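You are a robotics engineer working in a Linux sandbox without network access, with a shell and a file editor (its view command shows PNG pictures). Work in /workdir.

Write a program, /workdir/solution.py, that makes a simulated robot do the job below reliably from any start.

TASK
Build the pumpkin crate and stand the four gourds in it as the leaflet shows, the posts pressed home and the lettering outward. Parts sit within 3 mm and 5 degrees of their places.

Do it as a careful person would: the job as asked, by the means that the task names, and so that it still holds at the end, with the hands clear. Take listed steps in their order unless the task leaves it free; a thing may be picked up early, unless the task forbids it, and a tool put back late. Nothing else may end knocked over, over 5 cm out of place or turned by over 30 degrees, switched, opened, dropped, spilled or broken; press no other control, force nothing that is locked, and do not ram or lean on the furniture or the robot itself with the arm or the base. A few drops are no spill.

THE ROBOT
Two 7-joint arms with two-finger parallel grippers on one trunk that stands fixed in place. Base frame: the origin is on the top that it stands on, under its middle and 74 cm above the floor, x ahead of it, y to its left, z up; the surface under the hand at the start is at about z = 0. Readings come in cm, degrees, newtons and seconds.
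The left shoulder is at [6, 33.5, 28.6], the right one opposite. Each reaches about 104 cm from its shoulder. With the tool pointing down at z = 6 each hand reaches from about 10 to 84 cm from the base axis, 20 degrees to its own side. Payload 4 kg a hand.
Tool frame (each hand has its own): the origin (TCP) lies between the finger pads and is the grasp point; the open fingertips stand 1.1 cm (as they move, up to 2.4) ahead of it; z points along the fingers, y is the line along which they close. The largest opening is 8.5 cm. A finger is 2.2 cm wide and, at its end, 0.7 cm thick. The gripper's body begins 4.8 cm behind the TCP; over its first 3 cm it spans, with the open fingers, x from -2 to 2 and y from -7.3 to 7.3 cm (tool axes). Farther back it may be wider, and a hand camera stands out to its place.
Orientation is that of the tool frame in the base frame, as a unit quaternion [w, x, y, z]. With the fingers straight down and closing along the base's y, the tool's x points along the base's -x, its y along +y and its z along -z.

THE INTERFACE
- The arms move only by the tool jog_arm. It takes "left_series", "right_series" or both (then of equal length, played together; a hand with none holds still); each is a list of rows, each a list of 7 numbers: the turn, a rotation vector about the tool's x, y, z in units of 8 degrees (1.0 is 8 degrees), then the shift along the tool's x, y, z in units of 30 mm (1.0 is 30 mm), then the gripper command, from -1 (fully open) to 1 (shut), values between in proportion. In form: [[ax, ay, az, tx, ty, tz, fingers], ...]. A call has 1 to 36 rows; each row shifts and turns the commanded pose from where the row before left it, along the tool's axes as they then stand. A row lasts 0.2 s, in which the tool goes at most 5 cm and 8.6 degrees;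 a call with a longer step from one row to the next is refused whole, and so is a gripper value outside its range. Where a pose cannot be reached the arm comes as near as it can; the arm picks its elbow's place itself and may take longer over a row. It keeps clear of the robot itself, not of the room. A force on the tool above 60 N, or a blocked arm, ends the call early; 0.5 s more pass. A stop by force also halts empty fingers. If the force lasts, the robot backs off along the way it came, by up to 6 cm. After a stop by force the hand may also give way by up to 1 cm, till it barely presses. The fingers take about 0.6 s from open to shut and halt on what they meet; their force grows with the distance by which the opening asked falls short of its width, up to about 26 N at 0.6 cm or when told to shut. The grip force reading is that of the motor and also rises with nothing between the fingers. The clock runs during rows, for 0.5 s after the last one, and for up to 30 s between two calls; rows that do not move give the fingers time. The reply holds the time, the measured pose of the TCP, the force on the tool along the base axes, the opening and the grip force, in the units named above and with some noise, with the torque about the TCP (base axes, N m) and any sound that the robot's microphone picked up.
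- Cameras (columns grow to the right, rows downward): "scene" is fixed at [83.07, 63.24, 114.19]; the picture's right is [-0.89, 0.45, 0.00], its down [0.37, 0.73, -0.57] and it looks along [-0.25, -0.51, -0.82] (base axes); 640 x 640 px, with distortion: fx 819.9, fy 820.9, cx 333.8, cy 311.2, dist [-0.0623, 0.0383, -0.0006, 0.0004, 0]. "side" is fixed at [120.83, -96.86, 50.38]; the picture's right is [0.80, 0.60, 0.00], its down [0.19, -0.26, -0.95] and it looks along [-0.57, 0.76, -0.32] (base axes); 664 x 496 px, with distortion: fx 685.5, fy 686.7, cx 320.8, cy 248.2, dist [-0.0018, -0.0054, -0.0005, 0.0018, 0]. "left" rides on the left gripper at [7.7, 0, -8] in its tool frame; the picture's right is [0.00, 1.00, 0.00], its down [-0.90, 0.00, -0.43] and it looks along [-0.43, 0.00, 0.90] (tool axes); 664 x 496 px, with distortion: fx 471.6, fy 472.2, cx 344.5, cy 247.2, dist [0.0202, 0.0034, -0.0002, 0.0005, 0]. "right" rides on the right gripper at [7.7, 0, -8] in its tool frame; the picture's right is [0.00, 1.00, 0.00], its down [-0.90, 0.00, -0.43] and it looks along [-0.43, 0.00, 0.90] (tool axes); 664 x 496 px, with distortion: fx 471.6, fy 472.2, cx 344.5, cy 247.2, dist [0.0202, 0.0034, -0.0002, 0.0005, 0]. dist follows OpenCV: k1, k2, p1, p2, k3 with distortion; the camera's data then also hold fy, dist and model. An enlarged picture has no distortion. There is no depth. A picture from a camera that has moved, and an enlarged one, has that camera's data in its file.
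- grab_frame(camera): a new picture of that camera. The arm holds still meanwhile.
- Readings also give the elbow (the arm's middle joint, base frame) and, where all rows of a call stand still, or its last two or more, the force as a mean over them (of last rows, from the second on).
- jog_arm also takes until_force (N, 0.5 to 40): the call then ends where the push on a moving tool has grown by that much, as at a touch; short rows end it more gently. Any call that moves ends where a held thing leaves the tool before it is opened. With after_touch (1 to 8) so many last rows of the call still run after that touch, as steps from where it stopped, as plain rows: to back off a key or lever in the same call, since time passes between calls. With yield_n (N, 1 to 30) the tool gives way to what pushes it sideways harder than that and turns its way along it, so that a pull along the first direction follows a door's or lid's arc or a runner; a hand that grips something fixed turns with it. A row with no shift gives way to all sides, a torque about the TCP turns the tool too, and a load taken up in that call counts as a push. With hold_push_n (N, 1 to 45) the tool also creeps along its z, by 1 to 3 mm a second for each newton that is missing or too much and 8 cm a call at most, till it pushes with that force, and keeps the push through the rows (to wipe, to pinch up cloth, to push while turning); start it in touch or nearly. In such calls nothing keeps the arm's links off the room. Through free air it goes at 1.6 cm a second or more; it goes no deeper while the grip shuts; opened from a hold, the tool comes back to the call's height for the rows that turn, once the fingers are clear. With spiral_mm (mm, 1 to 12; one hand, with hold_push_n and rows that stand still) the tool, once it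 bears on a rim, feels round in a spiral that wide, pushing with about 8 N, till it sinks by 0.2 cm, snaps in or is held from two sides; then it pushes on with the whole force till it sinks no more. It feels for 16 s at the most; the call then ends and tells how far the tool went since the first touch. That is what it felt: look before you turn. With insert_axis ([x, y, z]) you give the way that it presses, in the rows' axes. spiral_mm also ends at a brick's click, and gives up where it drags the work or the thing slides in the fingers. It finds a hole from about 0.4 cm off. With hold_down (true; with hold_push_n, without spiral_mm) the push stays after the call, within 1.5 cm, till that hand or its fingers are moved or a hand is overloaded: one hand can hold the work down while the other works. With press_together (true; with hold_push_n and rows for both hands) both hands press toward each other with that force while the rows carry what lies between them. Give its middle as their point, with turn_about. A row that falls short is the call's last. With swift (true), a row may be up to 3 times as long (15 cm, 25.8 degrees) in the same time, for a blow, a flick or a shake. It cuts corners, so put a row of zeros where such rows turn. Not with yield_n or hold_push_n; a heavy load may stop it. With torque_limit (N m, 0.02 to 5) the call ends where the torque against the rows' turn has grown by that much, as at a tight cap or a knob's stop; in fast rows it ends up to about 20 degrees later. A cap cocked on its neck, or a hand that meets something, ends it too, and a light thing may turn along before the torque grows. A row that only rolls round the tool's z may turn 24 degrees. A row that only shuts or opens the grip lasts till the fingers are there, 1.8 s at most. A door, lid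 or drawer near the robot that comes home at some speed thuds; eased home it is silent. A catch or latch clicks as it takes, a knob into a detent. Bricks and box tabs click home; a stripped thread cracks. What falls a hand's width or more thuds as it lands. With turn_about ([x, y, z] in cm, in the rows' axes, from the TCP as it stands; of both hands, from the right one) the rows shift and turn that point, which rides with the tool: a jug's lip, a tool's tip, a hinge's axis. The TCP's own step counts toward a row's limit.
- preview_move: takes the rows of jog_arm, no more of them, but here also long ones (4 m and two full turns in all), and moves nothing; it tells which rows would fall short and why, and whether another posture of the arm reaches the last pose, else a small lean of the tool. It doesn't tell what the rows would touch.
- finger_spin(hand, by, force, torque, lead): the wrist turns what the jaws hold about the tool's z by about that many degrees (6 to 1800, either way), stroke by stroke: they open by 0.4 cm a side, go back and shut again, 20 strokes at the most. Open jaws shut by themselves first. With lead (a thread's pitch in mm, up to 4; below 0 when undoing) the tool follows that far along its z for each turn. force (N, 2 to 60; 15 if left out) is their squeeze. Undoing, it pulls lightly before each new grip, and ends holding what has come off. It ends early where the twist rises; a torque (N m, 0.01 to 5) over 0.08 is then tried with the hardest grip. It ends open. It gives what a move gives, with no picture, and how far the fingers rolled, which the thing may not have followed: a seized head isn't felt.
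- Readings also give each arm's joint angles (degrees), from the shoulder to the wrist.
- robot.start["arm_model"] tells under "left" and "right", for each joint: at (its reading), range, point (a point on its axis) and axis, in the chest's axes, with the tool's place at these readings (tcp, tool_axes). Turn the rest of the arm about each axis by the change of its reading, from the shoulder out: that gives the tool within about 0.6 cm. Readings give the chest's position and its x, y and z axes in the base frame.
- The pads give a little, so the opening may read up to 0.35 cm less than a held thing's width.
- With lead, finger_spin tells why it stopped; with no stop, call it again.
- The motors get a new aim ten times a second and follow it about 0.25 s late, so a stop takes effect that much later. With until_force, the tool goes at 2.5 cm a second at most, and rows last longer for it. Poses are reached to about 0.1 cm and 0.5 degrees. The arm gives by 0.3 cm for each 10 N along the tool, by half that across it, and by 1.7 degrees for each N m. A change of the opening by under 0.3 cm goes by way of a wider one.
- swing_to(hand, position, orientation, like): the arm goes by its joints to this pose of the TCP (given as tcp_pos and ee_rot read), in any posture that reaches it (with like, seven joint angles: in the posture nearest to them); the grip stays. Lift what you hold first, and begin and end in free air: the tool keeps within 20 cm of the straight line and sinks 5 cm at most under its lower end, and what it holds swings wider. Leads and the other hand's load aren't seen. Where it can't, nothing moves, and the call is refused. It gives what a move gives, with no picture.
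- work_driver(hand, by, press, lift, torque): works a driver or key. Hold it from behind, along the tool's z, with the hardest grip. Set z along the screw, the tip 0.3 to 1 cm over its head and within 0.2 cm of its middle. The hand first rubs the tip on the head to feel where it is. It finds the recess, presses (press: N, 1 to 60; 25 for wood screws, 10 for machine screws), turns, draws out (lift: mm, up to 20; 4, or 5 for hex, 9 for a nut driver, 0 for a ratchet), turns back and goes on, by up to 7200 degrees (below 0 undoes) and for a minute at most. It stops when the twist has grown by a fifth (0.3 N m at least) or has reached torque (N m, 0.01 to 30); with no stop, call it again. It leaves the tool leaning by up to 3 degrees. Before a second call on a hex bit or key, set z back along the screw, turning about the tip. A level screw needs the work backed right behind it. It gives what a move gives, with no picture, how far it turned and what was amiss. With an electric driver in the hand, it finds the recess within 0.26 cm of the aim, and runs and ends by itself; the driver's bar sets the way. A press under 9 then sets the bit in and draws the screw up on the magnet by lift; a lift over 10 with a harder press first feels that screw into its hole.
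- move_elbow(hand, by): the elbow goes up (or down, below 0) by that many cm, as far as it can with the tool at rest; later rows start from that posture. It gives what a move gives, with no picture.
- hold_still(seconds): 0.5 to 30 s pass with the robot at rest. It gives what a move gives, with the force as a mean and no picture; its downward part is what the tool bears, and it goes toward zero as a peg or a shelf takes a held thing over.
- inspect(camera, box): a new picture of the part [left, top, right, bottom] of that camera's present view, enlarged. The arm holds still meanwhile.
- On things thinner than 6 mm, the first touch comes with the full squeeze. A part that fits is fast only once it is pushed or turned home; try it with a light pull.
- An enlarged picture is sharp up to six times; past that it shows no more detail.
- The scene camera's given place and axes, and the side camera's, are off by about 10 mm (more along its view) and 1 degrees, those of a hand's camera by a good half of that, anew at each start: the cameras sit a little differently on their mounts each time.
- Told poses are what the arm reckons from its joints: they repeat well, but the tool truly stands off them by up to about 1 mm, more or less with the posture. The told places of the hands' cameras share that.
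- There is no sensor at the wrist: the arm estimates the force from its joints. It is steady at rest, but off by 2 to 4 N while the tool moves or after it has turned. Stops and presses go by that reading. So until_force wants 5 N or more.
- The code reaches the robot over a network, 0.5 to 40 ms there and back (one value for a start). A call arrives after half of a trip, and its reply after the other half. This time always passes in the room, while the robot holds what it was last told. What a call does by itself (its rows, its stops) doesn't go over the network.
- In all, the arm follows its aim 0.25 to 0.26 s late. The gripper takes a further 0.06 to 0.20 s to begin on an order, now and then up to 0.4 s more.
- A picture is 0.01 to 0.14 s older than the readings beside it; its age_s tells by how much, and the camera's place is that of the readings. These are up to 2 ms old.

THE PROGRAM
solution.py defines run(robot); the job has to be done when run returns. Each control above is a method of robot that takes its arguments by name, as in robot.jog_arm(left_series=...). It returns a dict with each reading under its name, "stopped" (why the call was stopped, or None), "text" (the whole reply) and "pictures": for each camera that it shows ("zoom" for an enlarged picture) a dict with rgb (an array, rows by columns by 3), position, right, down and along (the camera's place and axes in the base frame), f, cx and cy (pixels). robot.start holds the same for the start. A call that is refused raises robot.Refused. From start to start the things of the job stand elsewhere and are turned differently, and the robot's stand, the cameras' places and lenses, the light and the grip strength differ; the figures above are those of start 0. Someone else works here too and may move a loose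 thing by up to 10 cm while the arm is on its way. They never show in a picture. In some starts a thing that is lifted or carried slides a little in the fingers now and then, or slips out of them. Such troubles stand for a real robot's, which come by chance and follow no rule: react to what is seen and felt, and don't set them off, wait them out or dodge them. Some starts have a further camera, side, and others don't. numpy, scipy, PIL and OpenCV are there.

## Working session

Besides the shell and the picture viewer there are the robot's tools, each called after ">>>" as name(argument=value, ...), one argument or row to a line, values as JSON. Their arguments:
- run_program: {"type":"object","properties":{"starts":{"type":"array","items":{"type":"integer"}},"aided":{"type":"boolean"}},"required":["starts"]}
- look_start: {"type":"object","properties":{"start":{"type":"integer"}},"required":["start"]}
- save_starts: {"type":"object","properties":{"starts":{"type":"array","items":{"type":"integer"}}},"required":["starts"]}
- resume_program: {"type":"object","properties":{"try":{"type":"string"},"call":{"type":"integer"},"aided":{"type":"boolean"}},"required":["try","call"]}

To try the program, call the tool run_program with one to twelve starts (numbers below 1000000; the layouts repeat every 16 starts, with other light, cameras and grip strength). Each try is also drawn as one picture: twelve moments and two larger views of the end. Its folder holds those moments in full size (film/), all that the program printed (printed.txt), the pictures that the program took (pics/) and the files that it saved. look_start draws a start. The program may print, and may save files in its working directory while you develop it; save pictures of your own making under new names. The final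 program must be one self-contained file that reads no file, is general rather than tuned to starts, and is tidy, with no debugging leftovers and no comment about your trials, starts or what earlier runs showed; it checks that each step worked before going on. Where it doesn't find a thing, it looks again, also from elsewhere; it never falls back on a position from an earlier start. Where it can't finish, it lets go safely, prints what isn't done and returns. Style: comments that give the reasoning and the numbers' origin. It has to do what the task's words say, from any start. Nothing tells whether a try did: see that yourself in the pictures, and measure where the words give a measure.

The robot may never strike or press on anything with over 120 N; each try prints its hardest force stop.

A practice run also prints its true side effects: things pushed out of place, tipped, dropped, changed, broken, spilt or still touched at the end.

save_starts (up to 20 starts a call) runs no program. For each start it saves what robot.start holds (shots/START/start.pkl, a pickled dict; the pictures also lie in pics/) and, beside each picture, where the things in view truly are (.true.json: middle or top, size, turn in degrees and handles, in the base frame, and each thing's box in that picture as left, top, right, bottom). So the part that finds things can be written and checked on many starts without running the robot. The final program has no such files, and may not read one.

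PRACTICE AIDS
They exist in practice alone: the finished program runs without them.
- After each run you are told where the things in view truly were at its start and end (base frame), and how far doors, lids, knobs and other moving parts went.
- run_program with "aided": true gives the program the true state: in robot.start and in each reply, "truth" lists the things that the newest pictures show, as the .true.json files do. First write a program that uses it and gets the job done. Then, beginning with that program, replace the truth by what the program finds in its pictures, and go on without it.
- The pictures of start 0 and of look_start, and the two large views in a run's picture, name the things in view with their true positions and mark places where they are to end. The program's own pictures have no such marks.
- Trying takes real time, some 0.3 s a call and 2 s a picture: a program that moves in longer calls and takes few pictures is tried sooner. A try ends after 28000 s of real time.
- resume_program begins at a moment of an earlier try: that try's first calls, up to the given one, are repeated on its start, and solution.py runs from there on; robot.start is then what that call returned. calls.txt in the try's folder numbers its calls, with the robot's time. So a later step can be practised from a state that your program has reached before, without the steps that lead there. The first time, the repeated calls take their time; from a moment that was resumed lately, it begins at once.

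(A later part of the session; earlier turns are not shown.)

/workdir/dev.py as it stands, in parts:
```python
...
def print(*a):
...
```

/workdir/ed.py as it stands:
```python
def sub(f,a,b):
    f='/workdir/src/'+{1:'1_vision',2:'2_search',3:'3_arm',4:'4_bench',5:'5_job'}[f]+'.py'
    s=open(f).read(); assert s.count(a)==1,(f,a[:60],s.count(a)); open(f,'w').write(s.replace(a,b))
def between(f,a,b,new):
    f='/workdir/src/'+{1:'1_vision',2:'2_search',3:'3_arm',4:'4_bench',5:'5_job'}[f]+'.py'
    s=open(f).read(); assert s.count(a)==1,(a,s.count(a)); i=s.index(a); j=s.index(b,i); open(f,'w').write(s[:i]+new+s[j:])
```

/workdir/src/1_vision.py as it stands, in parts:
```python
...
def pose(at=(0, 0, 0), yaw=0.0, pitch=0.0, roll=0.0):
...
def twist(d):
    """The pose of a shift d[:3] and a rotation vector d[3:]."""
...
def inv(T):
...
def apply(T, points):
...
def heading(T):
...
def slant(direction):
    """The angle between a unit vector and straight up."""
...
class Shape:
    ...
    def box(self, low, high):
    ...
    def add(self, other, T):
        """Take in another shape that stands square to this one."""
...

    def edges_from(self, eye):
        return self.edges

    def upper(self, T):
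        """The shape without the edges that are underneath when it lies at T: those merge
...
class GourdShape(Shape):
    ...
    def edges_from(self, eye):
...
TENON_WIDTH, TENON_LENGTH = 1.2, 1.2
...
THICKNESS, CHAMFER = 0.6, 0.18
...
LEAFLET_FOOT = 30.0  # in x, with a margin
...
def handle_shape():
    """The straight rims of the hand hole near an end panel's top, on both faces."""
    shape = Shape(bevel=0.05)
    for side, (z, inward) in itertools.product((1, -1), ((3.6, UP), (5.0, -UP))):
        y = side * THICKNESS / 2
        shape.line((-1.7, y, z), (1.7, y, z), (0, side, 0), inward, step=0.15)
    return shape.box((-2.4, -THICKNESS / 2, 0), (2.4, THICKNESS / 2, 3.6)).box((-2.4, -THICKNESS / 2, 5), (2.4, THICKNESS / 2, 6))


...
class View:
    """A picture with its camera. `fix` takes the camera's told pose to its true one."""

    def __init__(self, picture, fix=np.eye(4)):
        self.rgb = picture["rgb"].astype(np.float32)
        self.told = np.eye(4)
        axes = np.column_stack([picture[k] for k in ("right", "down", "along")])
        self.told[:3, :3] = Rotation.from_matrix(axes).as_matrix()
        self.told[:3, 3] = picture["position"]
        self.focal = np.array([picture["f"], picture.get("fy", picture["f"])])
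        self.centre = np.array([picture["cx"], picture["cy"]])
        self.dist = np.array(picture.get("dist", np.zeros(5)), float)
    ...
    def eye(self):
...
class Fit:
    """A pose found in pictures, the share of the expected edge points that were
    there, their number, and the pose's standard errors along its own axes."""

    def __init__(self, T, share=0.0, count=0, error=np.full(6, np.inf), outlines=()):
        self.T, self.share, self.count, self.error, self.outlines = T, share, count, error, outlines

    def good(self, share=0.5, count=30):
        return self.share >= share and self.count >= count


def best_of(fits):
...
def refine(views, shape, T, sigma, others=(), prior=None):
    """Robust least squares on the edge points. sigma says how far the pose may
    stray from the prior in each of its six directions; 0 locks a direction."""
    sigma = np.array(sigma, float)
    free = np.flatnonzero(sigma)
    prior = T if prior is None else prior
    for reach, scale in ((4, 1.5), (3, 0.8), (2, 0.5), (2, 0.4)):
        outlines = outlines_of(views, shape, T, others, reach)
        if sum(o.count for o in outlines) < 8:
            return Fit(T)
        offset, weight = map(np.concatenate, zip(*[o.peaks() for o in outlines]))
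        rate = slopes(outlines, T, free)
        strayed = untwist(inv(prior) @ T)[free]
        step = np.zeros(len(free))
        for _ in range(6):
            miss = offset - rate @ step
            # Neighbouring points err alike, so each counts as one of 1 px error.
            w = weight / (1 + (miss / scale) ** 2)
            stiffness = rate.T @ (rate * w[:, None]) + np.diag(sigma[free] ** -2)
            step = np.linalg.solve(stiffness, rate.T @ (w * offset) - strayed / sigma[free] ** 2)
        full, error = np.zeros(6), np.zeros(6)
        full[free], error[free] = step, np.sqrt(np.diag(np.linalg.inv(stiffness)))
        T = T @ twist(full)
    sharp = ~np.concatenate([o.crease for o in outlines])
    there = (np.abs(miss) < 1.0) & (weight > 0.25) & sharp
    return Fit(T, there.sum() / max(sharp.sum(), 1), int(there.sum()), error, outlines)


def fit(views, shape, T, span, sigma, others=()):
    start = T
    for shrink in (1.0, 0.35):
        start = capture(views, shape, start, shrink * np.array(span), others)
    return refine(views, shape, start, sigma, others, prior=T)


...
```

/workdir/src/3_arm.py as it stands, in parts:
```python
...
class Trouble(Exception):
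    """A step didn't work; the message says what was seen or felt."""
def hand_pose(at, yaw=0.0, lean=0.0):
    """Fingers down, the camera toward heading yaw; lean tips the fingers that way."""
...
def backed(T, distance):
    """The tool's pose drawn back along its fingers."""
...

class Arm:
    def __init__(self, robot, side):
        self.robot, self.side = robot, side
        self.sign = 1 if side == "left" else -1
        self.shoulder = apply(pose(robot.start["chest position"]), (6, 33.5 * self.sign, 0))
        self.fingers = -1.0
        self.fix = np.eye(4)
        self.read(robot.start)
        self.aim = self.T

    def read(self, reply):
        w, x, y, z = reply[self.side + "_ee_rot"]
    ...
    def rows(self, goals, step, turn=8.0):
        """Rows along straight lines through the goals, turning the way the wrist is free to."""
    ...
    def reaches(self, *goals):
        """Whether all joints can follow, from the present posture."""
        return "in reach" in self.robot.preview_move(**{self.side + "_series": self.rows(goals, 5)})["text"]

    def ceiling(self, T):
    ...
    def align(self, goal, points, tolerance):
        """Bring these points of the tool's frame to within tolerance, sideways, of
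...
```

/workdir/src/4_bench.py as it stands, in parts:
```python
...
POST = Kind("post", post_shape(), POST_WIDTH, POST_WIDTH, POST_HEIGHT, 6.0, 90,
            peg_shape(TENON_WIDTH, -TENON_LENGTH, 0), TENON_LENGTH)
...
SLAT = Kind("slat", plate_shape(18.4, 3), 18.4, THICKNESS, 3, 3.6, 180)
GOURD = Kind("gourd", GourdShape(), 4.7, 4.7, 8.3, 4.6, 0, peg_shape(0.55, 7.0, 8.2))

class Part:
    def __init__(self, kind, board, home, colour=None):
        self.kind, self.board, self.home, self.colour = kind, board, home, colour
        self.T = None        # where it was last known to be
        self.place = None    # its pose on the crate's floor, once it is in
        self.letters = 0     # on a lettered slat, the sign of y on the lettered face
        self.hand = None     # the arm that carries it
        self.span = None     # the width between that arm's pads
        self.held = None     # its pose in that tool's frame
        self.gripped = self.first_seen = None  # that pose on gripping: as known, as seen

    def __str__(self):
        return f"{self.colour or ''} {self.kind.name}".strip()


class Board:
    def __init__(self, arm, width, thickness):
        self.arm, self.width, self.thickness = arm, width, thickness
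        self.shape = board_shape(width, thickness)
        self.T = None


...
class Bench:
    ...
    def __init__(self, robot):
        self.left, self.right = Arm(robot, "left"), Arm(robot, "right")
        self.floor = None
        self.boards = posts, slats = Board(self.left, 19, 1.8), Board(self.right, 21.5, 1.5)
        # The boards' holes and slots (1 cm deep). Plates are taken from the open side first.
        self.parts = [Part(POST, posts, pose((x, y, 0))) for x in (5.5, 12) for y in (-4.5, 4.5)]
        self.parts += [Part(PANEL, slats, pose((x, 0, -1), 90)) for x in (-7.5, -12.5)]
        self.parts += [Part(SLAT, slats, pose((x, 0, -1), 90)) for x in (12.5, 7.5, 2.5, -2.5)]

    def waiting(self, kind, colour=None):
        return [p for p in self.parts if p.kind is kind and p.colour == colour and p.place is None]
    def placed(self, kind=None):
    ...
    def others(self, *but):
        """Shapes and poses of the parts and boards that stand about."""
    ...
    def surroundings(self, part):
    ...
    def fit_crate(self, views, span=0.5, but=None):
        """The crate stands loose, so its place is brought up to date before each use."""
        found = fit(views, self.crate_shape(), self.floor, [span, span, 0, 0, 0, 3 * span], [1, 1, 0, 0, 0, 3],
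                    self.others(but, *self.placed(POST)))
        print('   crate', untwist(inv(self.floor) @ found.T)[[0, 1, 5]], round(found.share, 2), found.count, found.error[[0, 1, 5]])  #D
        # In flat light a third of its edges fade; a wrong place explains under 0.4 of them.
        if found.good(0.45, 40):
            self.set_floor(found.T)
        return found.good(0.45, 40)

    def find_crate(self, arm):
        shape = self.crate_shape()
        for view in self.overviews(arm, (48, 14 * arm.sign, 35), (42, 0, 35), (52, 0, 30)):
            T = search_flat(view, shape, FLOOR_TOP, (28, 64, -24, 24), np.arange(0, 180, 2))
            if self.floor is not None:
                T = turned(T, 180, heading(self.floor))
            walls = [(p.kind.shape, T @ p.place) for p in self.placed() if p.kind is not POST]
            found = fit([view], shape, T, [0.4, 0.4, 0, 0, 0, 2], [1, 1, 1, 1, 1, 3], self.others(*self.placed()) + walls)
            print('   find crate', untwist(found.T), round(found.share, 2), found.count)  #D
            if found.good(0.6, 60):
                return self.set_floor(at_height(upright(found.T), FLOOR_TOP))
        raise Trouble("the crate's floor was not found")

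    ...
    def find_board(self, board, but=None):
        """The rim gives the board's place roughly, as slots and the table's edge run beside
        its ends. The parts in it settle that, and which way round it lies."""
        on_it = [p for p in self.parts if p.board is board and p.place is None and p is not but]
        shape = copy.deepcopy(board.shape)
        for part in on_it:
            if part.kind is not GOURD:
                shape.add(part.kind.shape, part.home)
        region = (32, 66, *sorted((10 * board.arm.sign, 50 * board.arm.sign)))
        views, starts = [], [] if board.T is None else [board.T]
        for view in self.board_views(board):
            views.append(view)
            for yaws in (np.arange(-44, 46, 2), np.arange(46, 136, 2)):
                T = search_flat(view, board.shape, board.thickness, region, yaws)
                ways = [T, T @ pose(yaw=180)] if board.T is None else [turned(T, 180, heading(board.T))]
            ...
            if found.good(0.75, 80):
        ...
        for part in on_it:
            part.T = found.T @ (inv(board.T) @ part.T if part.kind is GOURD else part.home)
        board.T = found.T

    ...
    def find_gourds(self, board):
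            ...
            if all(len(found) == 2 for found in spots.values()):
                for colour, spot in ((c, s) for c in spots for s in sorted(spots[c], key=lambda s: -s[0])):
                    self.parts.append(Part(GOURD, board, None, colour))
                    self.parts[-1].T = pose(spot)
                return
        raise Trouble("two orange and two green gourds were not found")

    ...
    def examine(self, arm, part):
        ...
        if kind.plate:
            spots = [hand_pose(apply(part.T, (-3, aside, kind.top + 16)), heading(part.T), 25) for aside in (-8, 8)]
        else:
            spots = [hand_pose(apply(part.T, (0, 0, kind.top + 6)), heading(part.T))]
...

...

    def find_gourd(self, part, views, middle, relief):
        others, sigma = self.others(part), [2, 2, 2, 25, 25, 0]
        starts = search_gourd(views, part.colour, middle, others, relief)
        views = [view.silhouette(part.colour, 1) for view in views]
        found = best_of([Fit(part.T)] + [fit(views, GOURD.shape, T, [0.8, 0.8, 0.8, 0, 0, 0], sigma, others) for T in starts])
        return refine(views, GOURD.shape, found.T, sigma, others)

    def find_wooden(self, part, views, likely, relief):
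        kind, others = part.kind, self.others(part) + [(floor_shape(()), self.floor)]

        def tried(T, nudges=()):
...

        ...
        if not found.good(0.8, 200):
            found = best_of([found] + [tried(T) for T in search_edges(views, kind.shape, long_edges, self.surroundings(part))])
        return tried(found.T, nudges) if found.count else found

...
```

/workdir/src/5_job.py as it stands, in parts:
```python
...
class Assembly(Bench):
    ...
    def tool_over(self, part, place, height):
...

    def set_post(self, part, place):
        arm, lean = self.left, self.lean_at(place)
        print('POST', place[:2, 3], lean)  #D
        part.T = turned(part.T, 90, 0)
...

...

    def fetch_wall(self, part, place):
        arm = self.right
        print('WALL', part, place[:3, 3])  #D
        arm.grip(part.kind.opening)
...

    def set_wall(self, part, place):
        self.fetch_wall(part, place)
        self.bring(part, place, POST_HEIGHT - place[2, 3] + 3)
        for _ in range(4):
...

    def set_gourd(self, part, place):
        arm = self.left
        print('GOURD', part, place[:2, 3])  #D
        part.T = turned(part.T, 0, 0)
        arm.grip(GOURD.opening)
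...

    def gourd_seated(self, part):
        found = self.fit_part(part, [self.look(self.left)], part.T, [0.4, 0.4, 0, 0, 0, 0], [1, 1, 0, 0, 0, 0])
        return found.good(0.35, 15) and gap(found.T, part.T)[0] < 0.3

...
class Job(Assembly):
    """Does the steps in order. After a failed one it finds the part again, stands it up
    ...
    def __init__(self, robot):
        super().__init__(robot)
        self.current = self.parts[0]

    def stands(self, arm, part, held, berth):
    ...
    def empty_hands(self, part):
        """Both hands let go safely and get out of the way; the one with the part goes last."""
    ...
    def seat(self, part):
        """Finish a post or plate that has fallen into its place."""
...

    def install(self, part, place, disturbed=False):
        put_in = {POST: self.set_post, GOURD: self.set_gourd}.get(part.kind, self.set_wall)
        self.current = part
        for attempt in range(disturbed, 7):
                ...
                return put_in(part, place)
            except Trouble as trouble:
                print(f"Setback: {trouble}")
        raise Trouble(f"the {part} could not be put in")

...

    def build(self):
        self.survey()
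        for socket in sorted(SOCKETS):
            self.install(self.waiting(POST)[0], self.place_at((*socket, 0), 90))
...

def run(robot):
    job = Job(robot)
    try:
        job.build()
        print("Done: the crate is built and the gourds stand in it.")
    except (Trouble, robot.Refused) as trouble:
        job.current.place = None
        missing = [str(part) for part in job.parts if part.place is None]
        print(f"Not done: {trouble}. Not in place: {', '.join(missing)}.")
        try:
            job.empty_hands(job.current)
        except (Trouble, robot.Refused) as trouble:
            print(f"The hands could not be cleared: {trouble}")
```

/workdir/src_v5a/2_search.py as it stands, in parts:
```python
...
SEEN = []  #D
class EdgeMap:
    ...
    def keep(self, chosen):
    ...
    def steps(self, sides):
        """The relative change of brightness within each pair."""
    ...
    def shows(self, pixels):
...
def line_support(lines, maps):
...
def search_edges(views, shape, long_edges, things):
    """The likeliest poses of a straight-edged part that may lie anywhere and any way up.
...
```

```bash
cd /workdir && cp -r src src_v5b && sed -n 40,240p src/2_search.py; sed -n 368,390p src/1_vision.py; cat src/[0-9]_*.py | grep -v '#D$' | awk 'length>120' | wc -l;  cat src/[0-9]_*.py | grep -v '#D$' | awk 'length>110' | wc -l; cat src/[0-9]_*.py | grep -v '#D$' | wc
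```

```text
        """The relative change of brightness within each pair."""
        return self.view.sample(sides, self.light) @ [1, -1]

    def shows(self, pixels):
        x, y = np.moveaxis(np.clip(pixels, 0, self.view.size - 1).astype(int) // 4, -1, 0)
        return self.view.inside(pixels) & self.open[y, x]

    def explained(self, maps, relief):
        """Which edges are grain, shadows or marks on the known things: laid on the relief,
        they show in the other pictures too, and no worse than a plate's thickness higher."""
        sides, eye = self.sides(), self.view.eye
        ground = relief.hits(eye, self.view.rays(sides)).reshape(*sides.shape[:3], 3)
        own, likeness = self.steps(sides).mean(1, keepdims=True), []
        for points in (ground, ground + (eye - ground) * THICKNESS / (eye - ground)[..., 2:]):
            total, seen = 0, 1e-3
            for other in set(maps) - {self}:
                at = other.view.project(points)
                shown = other.shows(at).all(2)
                total += np.clip((shown * other.steps(at) / own).mean(1), 0, 0.9 * shown.mean(1))
                seen += shown.mean(1)
            likeness.append(total / seen)
        on_leaflet = (ground[..., 0] < LEAFLET_FOOT).all((1, 2))
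        return on_leaflet | (likeness[0] > np.maximum(0.55, likeness[1] - 0.05))

    def direction(self, way):
        return np.arctan2(way[..., 1], way[..., 0]) / np.pi * self.DIRECTIONS

    def draw(self):
        """Make the maps; they fade out 2.5 px from an edge."""
        self.maps = np.zeros((self.DIRECTIONS, *self.view.size[::-1]), np.float32)
        direction = self.direction(self.ends[:, 1] - self.ends[:, 0])
        strong = np.abs(self.steps(self.sides()).mean(1)) > 0.12  # more than grain
        for k in range(self.DIRECTIONS):
            near = np.abs(wrap(direction - k, self.DIRECTIONS)) <= 1
            for edges, worth in ((near, 0.7), (near & strong, 1.0)):
                blank = np.ones(self.maps.shape[1:], np.uint8)
                cv2.polylines(blank, list(np.rint(self.ends[edges]).astype(np.int32)), False, 0)
                distance = np.minimum(cv2.distanceTransform(blank, cv2.DIST_L2, 3), 99)
                self.maps[k] = np.maximum(self.maps[k], worth / (1 + (distance / 2.5) ** 2) ** 1.5)

    def support(self, points, tangents):
        """How well the picture bears out edge points in the room: above 0 for, below 0
        against, 0 for those that are out of sight or seen end on."""
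        at = self.view.project(points)
        way = self.view.project(points + tangents) - at
        x, y = np.moveaxis(np.rint(np.clip(at, 0, self.view.size - 1)).astype(int), -1, 0)
        weight = self.shows(at) * np.minimum(np.linalg.norm(way, axis=-1) / 10, 1)
        return weight * (self.maps[np.rint(self.direction(way)).astype(int) % self.DIRECTIONS, y, x] - 0.25)


def along_lines(lines, count=10):
    return lines[:, :1] + np.linspace(0, 1, count)[:, None] * (lines[:, 1:] - lines[:, :1])


def line_support(lines, maps):
    return sum(m.support(along_lines(lines), (lines[:, 1:] - lines[:, :1]) / 2).mean(1) for m in maps)


def lift_edges(own, maps):
    """Each long edge of one picture as a line in the room: it is crossed with the edges
    of the other pictures, and the crossing that all of them bear out best is kept.
    Returns the edges' numbers and the lines' end points."""
    numbers, lines = [], []
    long = np.flatnonzero(own.lengths() > 14)
    rays = own.view.rays(own.ends[long]).reshape(-1, 2, 3)
    for other in maps:
        if other is own:
            continue
        theirs = other.view.rays(other.ends[other.lengths() > 14]).reshape(-1, 2, 3)
        planes = unit(np.cross(theirs[:, 0], theirs[:, 1]))
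        cut = np.einsum("aex,bx->abe", rays, planes)
        a, b = np.nonzero((np.abs(cut) > 0.08).all(-1))  # flatter cuts tell no depth
        depth = (planes[b] @ (other.view.eye - own.view.eye))[:, None] / cut[a, b]
        ends = own.view.eye + rays[a] * depth[..., None]
        middle = unit(ends.mean(1) - other.view.eye)
        overlap = (middle[:, None] * theirs[b]).sum(-1).min(1) > (theirs[b, 0] * theirs[b, 1]).sum(-1)
        keep = overlap & ((ends[..., 2] > -0.4) & (ends[..., 2] < 16)).all(1)
        numbers.append(long[a[keep]])
        lines.append(ends[keep])
    numbers, lines = np.concatenate(numbers), np.concatenate(lines)
    order = np.argsort(-line_support(lines, maps))
    best = order[np.unique(numbers[order], return_index=True)[1]]
    return numbers[best], lines[best]


def poses_on_line(line, edges, step):
    """The poses that lay one of a shape's edges, given by their ends, along the line,
    rolled about it from level in steps of so many degrees."""
    def frame(a, b):
        x, y, _ = b - a
        return pose((a + b) / 2, np.degrees(np.arctan2(y, x)), slant(unit(b - a)) - 90)

    rolls = np.array([pose(roll=angle) for angle in range(0, 360, step)])
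    poses = []
    for ends, (a, b) in itertools.product((line, line[::-1]), np.array(edges, float)):
        play = max(np.linalg.norm(b - a) - np.linalg.norm(line[1] - line[0]), 0) / 2 + 0.3
        start, back = frame(*ends), inv(frame(a, b))
        poses += [start @ pose((x, 0, 0)) @ rolls @ back for x in np.linspace(-play, play, int(play / 0.18) + 2)]
    return np.concatenate(poses)


def search_edges(views, shape, long_edges, things):
    """The likeliest poses of a straight-edged part that may lie anywhere and any way up.
    Edges that belong to the known things are left out."""
    maps = [EdgeMap(view) for view in views]
    exact, relief = Relief(things, 0), Relief(things, 0.5)
    for own in maps:
        own.keep(~own.explained(maps, exact))
        own.draw()
    found = []
    for own, (numbers, lines) in zip(maps, [lift_edges(own, maps) for own in maps]):
        known = (relief.over(along_lines(lines)) < 0.3).mean(1) > 0.7
        own.keep(~np.isin(np.arange(len(own.ends)), numbers[known]))
        own.draw()
        found.append(lines[~known])
    lines = np.concatenate(found)
    worth = np.maximum(line_support(lines, maps) - 0.8, 0) * np.linalg.norm(lines[:, 1] - lines[:, 0], axis=1).clip(0, 8)
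    edges = shape.edges[np.linspace(0, len(shape.edges) - 1, 80).astype(int)]
    chosen = []
    while len(chosen) < 14 and (worth > 0).any():
        line = lines[worth.argmax()]
        worth[np.linalg.norm(np.cross(lines - line[0], unit(line[1] - line[0])), axis=-1).max(1) < 0.4] = 0
        chosen.append(line)

    SEEN.append(chosen)  #D

    def likeliest(poses):
        turns = poses[:, :3, :3].transpose(0, 2, 1)
        points, tangents, face1, face2 = (edges[:, k:k + 3] @ turns for k in (0, 3, 6, 9))
        points += poses[:, None, :3, 3]
        shows = (exact.over(points) > -0.3) * np.where((face1 + face2)[..., 2] > -0.5, 1, 0.3)
        score = -10.0 * (points[..., 2] < -0.3).sum(1)
        for m in maps:
            facing = np.maximum(*(((m.view.eye - points) * face).sum(-1) for face in (face1, face2))) > 0
            score += (m.support(points, tangents) * facing * shows).sum(1)
        return score.max(), poses[score.argmax()]

    def improved(T):
        """A short edge gives its direction only roughly, so poses round about are tried."""
        for size in (1, 1, 0.6, 0.6, 0.3):
            steps = size * scatter.normal(size=(120, 6)) * [0.3, 0.3, 0.4, 6, 5, 3]
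            score, T = likeliest(np.array([T] + [T @ about(middle, twist(step)) for step in steps]))
        return score, T

    scatter, middle = np.random.default_rng(0), edges[:, :3].mean(0)
    # Stray edges can pass for those of a tilted part, so level poses get their own turn.
    tilted = [improved(likeliest(poses_on_line(line, long_edges, 10))[1]) for line in chosen]
    level = [likeliest(poses_on_line(line, long_edges, 90)) for line in chosen]
    return [T for found in (tilted, level) for score, T in sorted(found, key=lambda pair: -pair[0])[:4] if score > 0]


def search_gourd(views, colour, middle, others, relief):
    """Poses to try for a gourd that may stand or lie anywhere near middle: its waist is
    where all views show its colour and no known thing is."""
    cell = 0.6
    across = np.arange(-24, 24, cell)
    grid = np.stack(np.meshgrid(middle[0] + across, middle[1] + across, np.arange(-4, 16, cell)), -1)
    points = grid.reshape(len(grid), -1, 3)
    seen, painted = [], []
    for view in views:
        at = view.project(points)
        seen.append(view.inside(at).ravel())
        painted.append(seen[-1] & (view.sample(at, view.tint(colour)) > 0.65).ravel())
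    points = points.reshape(-1, 3)
    solid = np.sum(painted, 0) >= 2
    left, votes = np.flatnonzero(solid), 0
    for view, inside, paint in zip(views, seen, painted):
        clear = inside[left] & ~view.hidden(points[left], others)
        solid[left[clear & ~paint[left]]] = False
        votes += clear
    solid[left[votes < 2]] = False
    cover = ndimage.gaussian_filter(solid.reshape(grid.shape[:3]).astype(np.float32), 1.5 / cell)
    cover[relief.over(grid) < 1.5] = 0
    if cover.max() < 0.25:
        return []
    waist = grid[np.unravel_index(cover.argmax(), cover.shape)]
    turns = [(0, 0)] + [(yaw, 45) for yaw in range(0, 360, 60)] + [(yaw, 90) for yaw in range(0, 180, 30)]
    return [pose(waist, yaw, pitch) @ pose(-GourdShape.WAIST * UP) for yaw, pitch in turns]


def fit_fallen(views, shape, T, others, nudges=()):
    """Fit all six directions. Edges that run side by side are easily mistaken for each
    other, so the fit is begun again after each of the nudges."""
    def settle(T):
        for _ in range(2):
            found = refine(views, shape.upper(T), T, [1, 1, 1, 10, 10, 10], others)
            T = found.T
        return found

    found = settle(T)
    for nudge in nudges:
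        found = best_of([found, settle(found.T @ nudge)])
    return found
        self.told = np.eye(4)
        axes = np.column_stack([picture[k] for k in ("right", "down", "along")])
        self.told[:3, :3] = Rotation.from_matrix(axes).as_matrix()
        self.told[:3, 3] = picture["position"]
        self.focal = np.array([picture["f"], picture.get("fy", picture["f"])])
        self.centre = np.array([picture["cx"], picture["cy"]])
        self.dist = np.array(picture.get("dist", np.zeros(5)), float)
        self.size = np.array(self.rgb.shape[1::-1])
        self.camera = self.told @ fix
        self.tool = None      # the tool's pose, for a hand's camera
        self.in_front = []    # (shape, pose) of what hides the scene: the fingers

    @property
    def eye(self):
        return self.camera[:3, 3]

    def pixels(self, local):
        """Pixels of points given in the camera's frame."""
        xy = np.clip(local[..., :2] / np.maximum(local[..., 2:], 0.1), -3, 3)
        x, y = xy[..., 0], xy[..., 1]
        k1, k2, p1, p2, k3 = self.dist
        r2 = x * x + y * y
        radial = 1 + r2 * (k1 + r2 * (k2 + r2 * k3))
5
33
   2181   13552  106872
```

```bash
cd /workdir && cat src/[0-9]_*.py | grep -v '#D$' > /tmp/final.py && python -m pyflakes /tmp/final.py 2>&1 | head; python - <<'E'
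import ast,re,collections
s=open('/tmp/final.py').read();t=ast.parse(s)
names=collections.Counter(re.findall(r'[A-Za-z_]\w*',re.sub(r'#.*|""".*?"""','',s)))
defs=set()
for n in ast.walk(t):
    if isinstance(n,(ast.FunctionDef,ast.ClassDef)): defs.add(n.name)
    if isinstance(n,ast.Name) and isinstance(n.ctx,ast.Store): defs.add(n.id)
    if isinstance(n,ast.arg): defs.add(n.arg)
loads=collections.Counter(n.attr for n in ast.walk(t) if isinstance(n,ast.Attribute) and isinstance(n.ctx,ast.Load))
print('once:',[d for d in defs if names[d]<2])
print('attr never read:',{n.attr for n in ast.walk(t) if isinstance(n,ast.Attribute) and isinstance(n.ctx,ast.Store) and not loads[n.attr]})
for f in ast.walk(t):
    if isinstance(f,ast.FunctionDef):
        st={n.id for n in ast.walk(f) if isinstance(n,ast.Name) and isinstance(n.ctx,ast.Store)}|{a.arg for a in f.args.args}
        ld={n.id for n in ast.walk(f) if isinstance(n,ast.Name) and isinstance(n.ctx,ast.Load)}
        if st-ld-{'_','self'}: print(f.name,st-ld-{'_','self'})
print('no doc:',[f.name for f in ast.walk(t) if isinstance(f,(ast.FunctionDef,ast.ClassDef)) and not ast.get_docstring(f) and f.end_lineno-f.lineno>9])
E
awk 'length>116{print FILENAME":"NR": "length}' /tmp/final.py; sed -n 1,40p src/2_search.py; grep -n '\n\n\n\n' /tmp/final.py
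```

```text
python3.13: No module named pyflakes
once: ['__str__']
attr never read: {'error'}
edges_from {'eye'}
no doc: ['Arm', 'Part', 'run', 'edges_from', '__init__', '__init__', '__init__', 'find_crate', 'find_wooden', 'set_post', 'fetch_wall', 'set_wall', 'set_gourd', 'install', 'build']
/tmp/final.py:285: 130
/tmp/final.py:696: 118
/tmp/final.py:827: 121
/tmp/final.py:858: 117
/tmp/final.py:1259: 122
/tmp/final.py:1423: 117
/tmp/final.py:1494: 126
/tmp/final.py:1518: 127
/tmp/final.py:1733: 119
/tmp/final.py:1889: 117
/tmp/final.py:2077: 118


# ---------------------------------------------------------------- searching for a fallen part


SEEN = []  #D
class EdgeMap:
    """The straight edges in a view: as a list of end points, and as maps of how
    near each pixel is to an edge of each direction."""

    DIRECTIONS = 16

    def __init__(self, view):
        self.view = view
        # In red, the teal paint stands out from the wood as well as shade does.
        red = cv2.GaussianBlur(view.rgb[..., 0], (0, 0), 0.6)
        self.light = np.log(red + 15)
        red = np.clip(255 * (red / np.percentile(red, 99)) ** 0.7, 0, 255).astype(np.uint8)
        self.ends = cv2.createLineSegmentDetector(quant=1.2).detect(red)[0].reshape(-1, 2, 2).astype(float)
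        columns, rows = np.meshgrid(*(np.arange(0, n, 4) for n in view.size))
        beyond_fingers = view.eye + 20 * view.rays(np.c_[columns.ravel(), rows.ravel()])
        covered = view.hidden(beyond_fingers, ()).reshape(rows.shape)
        self.open = ~ndimage.binary_dilation(covered, iterations=2)
        sides = self.sides()
        self.keep((self.lengths() > 7) & (np.abs(self.steps(sides).mean(1)) > 0.04) & self.shows(sides).all(2).any(1))

    def keep(self, chosen):
        self.ends = self.ends[chosen]

    def lengths(self):
        return np.linalg.norm(self.ends[:, 1] - self.ends[:, 0], axis=1)

    def sides(self):
        """Pairs of pixels along each edge, one on either side of it."""
        across = 1.7 * unit(self.ends[:, 1:] - self.ends[:, :1])[..., ::-1] * [1, -1]
        along = along_lines(self.ends, 8)[:, 1:-1]
        return np.stack([along + across, along - across], 2)

    def steps(self, sides):
        """The relative change of brightness within each pair."""grep: warning: stray \ before n
grep: warning: stray \ before n
grep: warning: stray \ before n
grep: warning: stray \ before n
```

```bash
cd /workdir && python - <<'E'
from ed import *
# vision
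sub(1,'''    return shape.box((-2.4, -THICKNESS / 2, 0), (2.4, THICKNESS / 2, 3.6)).box((-2.4, -THICKNESS / 2, 5), (2.4, THICKNESS / 2, 6))
''','''    for low, high in ((0, 3.6), (5.0, 6.0)):
        shape.box((-2.4, -THICKNESS / 2, low), (2.4, THICKNESS / 2, high))
    return shape
''')
sub(1,'''    """A picture with its camera. `fix` takes the camera's told pose to its true one."""

    def __init__(self, picture, fix=np.eye(4)):''','''    """A picture with its camera's pose: `told` as given, `camera` as calibrated."""

    def __init__(self, picture):''')
sub(1,'        self.camera = self.told @ fix\n','        self.camera = self.told\n')
sub(1,'''    """A pose found in pictures, the share of the expected edge points that were
    there, their number, and the pose's standard errors along its own axes."""

    def __init__(self, T, share=0.0, count=0, error=np.full(6, np.inf), outlines=()):
        self.T, self.share, self.count, self.error, self.outlines = T, share, count, error, outlines
''','''    """A pose found in pictures, with the share and the number of the expected edge
    points that were there."""

    def __init__(self, T, share=0.0, count=0, outlines=()):
        self.T, self.share, self.count, self.outlines = T, share, count, outlines
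''')
sub(1,'''        full, error = np.zeros(6), np.zeros(6)
        full[free], error[free] = step, np.sqrt(np.diag(np.linalg.inv(stiffness)))
        T = T @ twist(full)
''','''        T = T @ twist(step @ np.eye(6)[free])
''')
sub(1,'int(there.sum()), error, outlines)','int(there.sum()), outlines)')
sub(4,", found.count, found.error[[0, 1, 5]])  #D",", found.count)  #D")
sub(1,'''    def edges_from(self, eye):
        return self.edges
''','''    def edges_from(self, eye):
        """Straight edges are the same from every viewpoint."""
        return self.edges
''')
sub(1,'''def fit(views, shape, T, span, sigma, others=()):
    start = T''','''def fit(views, shape, T, span, sigma, others=()):
    """A shape's pose near T, coarse to fine; others are the things that may hide it."""
    start = T''')
# search
sub(2,'''        self.keep((self.lengths() > 7) & (np.abs(self.steps(sides).mean(1)) > 0.04) & self.shows(sides).all(2).any(1))
''','''        clear = (self.lengths() > 7) & (np.abs(self.steps(sides).mean(1)) > 0.04)  # above the noise
        self.keep(clear & self.shows(sides).all(2).any(1))
''')
sub(2,'''    worth = np.maximum(line_support(lines, maps) - 0.8, 0) * np.linalg.norm(lines[:, 1] - lines[:, 0], axis=1).clip(0, 8)
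''','''    # A line's own picture gives it a support of up to 0.75, so only what is over that counts.
    lengths = np.linalg.norm(lines[:, 1] - lines[:, 0], axis=1)
    worth = np.maximum(line_support(lines, maps) - 0.8, 0) * lengths.clip(0, 8)
''')
sub(2,'''    return [T for found in (tilted, level) for score, T in sorted(found, key=lambda pair: -pair[0])[:4] if score > 0]
''','''    best = [pair for found in (tilted, level) for pair in sorted(found, key=lambda pair: -pair[0])[:4]]
    return [T for score, T in best if score > 0]
''')
sub(2,'''        chosen.append(line)

    SEEN.append(chosen)  #D

''','''        chosen.append(line)
    SEEN.append(chosen)  #D

''')
# arm
sub(3,'''class Arm:
    def __init__''','''class Arm:
    """One arm, moved by poses of its tool: `T` is the measured one, `aim` the commanded one."""

    def __init__''')
sub(3,'''        return "in reach" in self.robot.preview_move(**{self.side + "_series": self.rows(goals, 5)})["text"]
''','''        rows = self.rows(goals, 5, 15)  # long enough that any move fits into one call
        return "in reach" in self.robot.preview_move(**{self.side + "_series": rows})["text"]
''')
# bench
sub(4,'''class Part:
    def __init__''','''class Part:
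    """One part of the kit; home is its pose in its board's hole or slot."""

    def __init__''')
sub(4,'''class Board:
    def __init__''','''class Board:
    """A board that the kit's parts come on, and the arm that serves it."""

    def __init__''')
sub(4,'''    def find_crate(self, arm):
''','''    def find_crate(self, arm):
        """Search all the table between the boards for the floor's sockets and seats."""
''')
sub(4,'''            found = fit([view], shape, T, [0.4, 0.4, 0, 0, 0, 2], [1, 1, 1, 1, 1, 3], self.others(*self.placed()) + walls)
''','''            others = self.others(*self.placed()) + walls
            found = fit([view], shape, T, [0.4, 0.4, 0, 0, 0, 2], [1, 1, 1, 1, 1, 3], others)
''')
sub(4,'''        found = best_of([Fit(part.T)] + [fit(views, GOURD.shape, T, [0.8, 0.8, 0.8, 0, 0, 0], sigma, others) for T in starts])
        return refine(views, GOURD.shape, found.T, sigma, others)
''','''        fits = [fit(views, GOURD.shape, T, [0.8, 0.8, 0.8, 0, 0, 0], sigma, others) for T in starts]
        return refine(views, GOURD.shape, best_of([Fit(part.T)] + fits).T, sigma, others)
''')
sub(4,'''    def find_gourd(self, part, views, middle, relief):
''','''    def find_gourd(self, part, views, middle, relief):
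        """The best fit for a gourd near middle, by its colour."""
''')
sub(4,'''    def find_wooden(self, part, views, likely, relief):
''','''    def find_wooden(self, part, views, likely, relief):
        """The best fit for a post or plate: at the likely poses, else by its long edges."""
''')
sub(4,'''            found = best_of([found] + [tried(T) for T in search_edges(views, kind.shape, long_edges, self.surroundings(part))])
''','''            starts = search_edges(views, kind.shape, long_edges, self.surroundings(part))
            found = best_of([found] + [tried(T) for T in starts])
''')
sub(4,'''            spots = [hand_pose(apply(part.T, (-3, aside, kind.top + 16)), heading(part.T), 25) for aside in (-8, 8)]
''','''            spots = [hand_pose(apply(part.T, (-3, y, kind.top + 16)), heading(part.T), 25) for y in (-8, 8)]
''')
# job
sub(5,'''    def set_post(self, part, place):
''','''    def set_post(self, part, place):
        """Fetch a post and push its tenon into the socket; if it meets the rim, look and aim again."""
''')
sub(5,'''    def fetch_wall(self, part, place):
''','''    def fetch_wall(self, part, place):
        """Grasp a plate; a lettered one the way round that will turn its letters outward."""
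''')
sub(5,'''    def set_wall(self, part, place):
''','''    def set_wall(self, part, place):
        """Fetch a panel or slat and slide it down its grooves till it bears on what is under it."""
''')
sub(5,'''    def set_gourd(self, part, place):
''','''    def set_gourd(self, part, place):
        """Fetch a gourd and stand it in its seat. That is 0.7 cm wider than its foot needs,
        so it doesn't centre the gourd: the aim has to be exact."""
''')
sub(5,'''    def gourd_seated(self, part):
''','''    def gourd_seated(self, part):
        """Whether the left hand, from above, sees the gourd within 0.3 cm of its place."""
''')
sub(5,'''    def install(self, part, place, disturbed=False):
''','''    def install(self, part, place, disturbed=False):
        """One step of the leaflet, begun again after each setback, up to six times."""
''')
sub(5,'''            except Trouble as trouble:
                print(f"Setback''','''            except self.setbacks as trouble:
                print(f"Setback''')
sub(5,'''        self.current = self.parts[0]
''','''        self.setbacks = Trouble, robot.Refused
        self.current = self.parts[0]
''')
sub(5,'''    def build(self):
''','''    def build(self):
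        """The leaflet's steps, in its order."""
''')
between(5,'def run(robot):','            print(f"The hands could','''def run(robot):
    """Do the job; if it can't be finished, let go safely and say what is missing."""
    job = Job(robot)
    try:
        job.build()
        print("Done: the crate is built and the gourds stand in it.")
    except job.setbacks as trouble:
        job.current.place = None
        missing = [str(part) for part in job.parts if part.place is None]
        print(f"Not done: {trouble}. Not in place: {', '.join(missing)}.")
        try:
            job.empty_hands(job.current)
        except job.setbacks as trouble:
''')
E
cat src/[0-9]_*.py | grep -v '#D$' > /tmp/final.py; awk 'length>114{print NR": "length": "$0}' /tmp/final.py; tail -22 src/5_job.py
```

```text
1437: 117:             points = apply(T, [(x, side * THICKNESS / 2, z) for x in np.arange(-7, 7, 0.1) for z in (1.4, 1.7, 2.0)])
1519: 116:             if not clear or np.concatenate(clear).mean() < 0.6 or apply(found.T, kind.middle)[0] < LEAFLET_FOOT - 3:
1751: 119:             arm.align(self.tool_over(part, place, TENON_LENGTH + 1.0), [apply(part.held, (0, 0, -TENON_LENGTH))], 0.06)
1909: 116:         for yaw, lean, low, back in itertools.product(range(0, 360, kind.period or 20), leans, lows, (0, 0.7, 1.4)):
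1912: 117:             yield backed(hand_pose((0, 0, z), yaw, lean), back), kind.width, (lean / 60) ** 2 + (abs(low) + back) / 3
2101: 118:         return kind is POST and slant(T[:3, 2]) < 4 and np.linalg.norm(off[:2]) < 0.4 and off[2] < TENON_LENGTH - 0.15
        # A later gourd may have knocked an earlier one.
        for gourd in self.placed(GOURD):
            self.left.travel(gourd.T @ hand_pose((0, 0, 16)), 18)
            if not self.gourd_seated(gourd):
                self.install(gourd, gourd.place, disturbed=True)
        self.left.park()


def run(robot):
    """Do the job; if it can't be finished, let go safely and say what is missing."""
    job = Job(robot)
    try:
        job.build()
        print("Done: the crate is built and the gourds stand in it.")
    except job.setbacks as trouble:
        job.current.place = None
        missing = [str(part) for part in job.parts if part.place is None]
        print(f"Not done: {trouble}. Not in place: {', '.join(missing)}.")
        try:
            job.empty_hands(job.current)
        except job.setbacks as trouble:
            print(f"The hands could not be cleared: {trouble}")
```

```bash
cd /workdir && python - <<'E'
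from ed import *
sub(4,'''        self.parts += [Part(SLAT, slats, pose((x, 0, -1), 90)) for x in (12.5, 7.5, 2.5, -2.5)]
''','''        self.parts += [Part(SLAT, slats, pose((x, 0, -1), 90)) for x in (12.5, 7.5, 2.5, -2.5)]
        self.parts += [Part(GOURD, posts, None, colour) for colour in ("orange", "green") * 2]
''')
sub(4,'''            part.T = found.T @ (inv(board.T) @ part.T if part.kind is GOURD else part.home)
''','''            if part.kind is not GOURD:
                part.T = found.T @ part.home
            elif part.T is not None:
                part.T = found.T @ inv(board.T) @ part.T
''')
sub(4,'''                for colour, spot in ((c, s) for c in spots for s in sorted(spots[c], key=lambda s: -s[0])):
                    self.parts.append(Part(GOURD, board, None, colour))
                    self.parts[-1].T = pose(spot)
''','''                for colour, found in spots.items():
                    for gourd, spot in zip(self.waiting(GOURD, colour), sorted(found, key=lambda s: -s[0])):
                        gourd.T = pose(spot)
''')
sub(4,'''            points = apply(T, [(x, side * THICKNESS / 2, z) for x in np.arange(-7, 7, 0.1) for z in (1.4, 1.7, 2.0)])
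''','''            points = apply(T, list(itertools.product(np.arange(-7, 7, 0.1), [side * THICKNESS / 2], (1.4, 1.7, 2))))
''')
sub(4,'''            points = apply(T, list(itertools.product(np.arange(-7, 7, 0.1), [side * THICKNESS / 2], (1.4, 1.7, 2))))
''','''            y = side * THICKNESS / 2
            points = apply(T, [(x, y, z) for x in np.arange(-7, 7, 0.1) for z in (1.4, 1.7, 2.0)])
''')
sub(4,'''            if not clear or np.concatenate(clear).mean() < 0.6 or apply(found.T, kind.middle)[0] < LEAFLET_FOOT - 3:
''','''            on_leaflet = apply(found.T, kind.middle)[0] < LEAFLET_FOOT - 3
            if on_leaflet or not clear or np.concatenate(clear).mean() < 0.6:
''')
sub(5,'''            arm.align(self.tool_over(part, place, TENON_LENGTH + 1.0), [apply(part.held, (0, 0, -TENON_LENGTH))], 0.06)
''','''            tip = apply(part.held, (0, 0, -TENON_LENGTH))
            arm.align(self.tool_over(part, place, TENON_LENGTH + 1.0), [tip], 0.06)
''')
sub(5,'''        for yaw, lean, low, back in itertools.product(range(0, 360, kind.period or 20), leans, lows, (0, 0.7, 1.4)):
''','''        yaws = range(0, 360, kind.period or 20)
        for yaw, lean, low, back in itertools.product(yaws, leans, lows, (0, 0.7, 1.4)):
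''')
sub(5,'''            yield backed(hand_pose((0, 0, z), yaw, lean), back), kind.width, (lean / 60) ** 2 + (abs(low) + back) / 3
''','''            cost = (lean / 60) ** 2 + (abs(low) + back) / 3
            yield backed(hand_pose((0, 0, z), yaw, lean), back), kind.width, cost
''')
sub(5,'''        return kind is POST and slant(T[:3, 2]) < 4 and np.linalg.norm(off[:2]) < 0.4 and off[2] < TENON_LENGTH - 0.15
''','''        in_line = slant(T[:3, 2]) < 4 and np.linalg.norm(off[:2]) < 0.4
        return kind is POST and in_line and off[2] < TENON_LENGTH - 0.15
''')
sub(5,'''        raise Trouble(f"the {part} could not be put in")''','''        part.place = None
        raise Trouble(f"the {part} could not be put in")''')
sub(5,'''        job.current.place = None
''','')
E
sed -i '/self.parts += \[Part(GOURD, self.boards\[0\], None)/d' mkresume.py
grep -n "part.T\b" src/5_job.py | sed -n 1,5p >/dev/null; grep -n "def release" -A10 src/5_job.py; ./build.sh drop.py
```

```text
404:    def release(self, arm, part):
405-        """Open the fingers and draw them back."""
406-        if part.hand is arm:
407-            part.hand, part.T = None, arm.T @ part.held
408-        arm.grip(min(max(arm.opening + 1.4, part.kind.opening), 8.5))
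409-        if arm.aim[2, 3] < SWING_HEIGHT + 2:
410-            arm.move(backed(arm.aim, 7), step=1)
411-            arm.aim = arm.T
412-
413-    def take(self, part):
414-        """Grasp a part that lies anyhow, by the best way that has room; returns whether there is one."""
2338 solution.py
```

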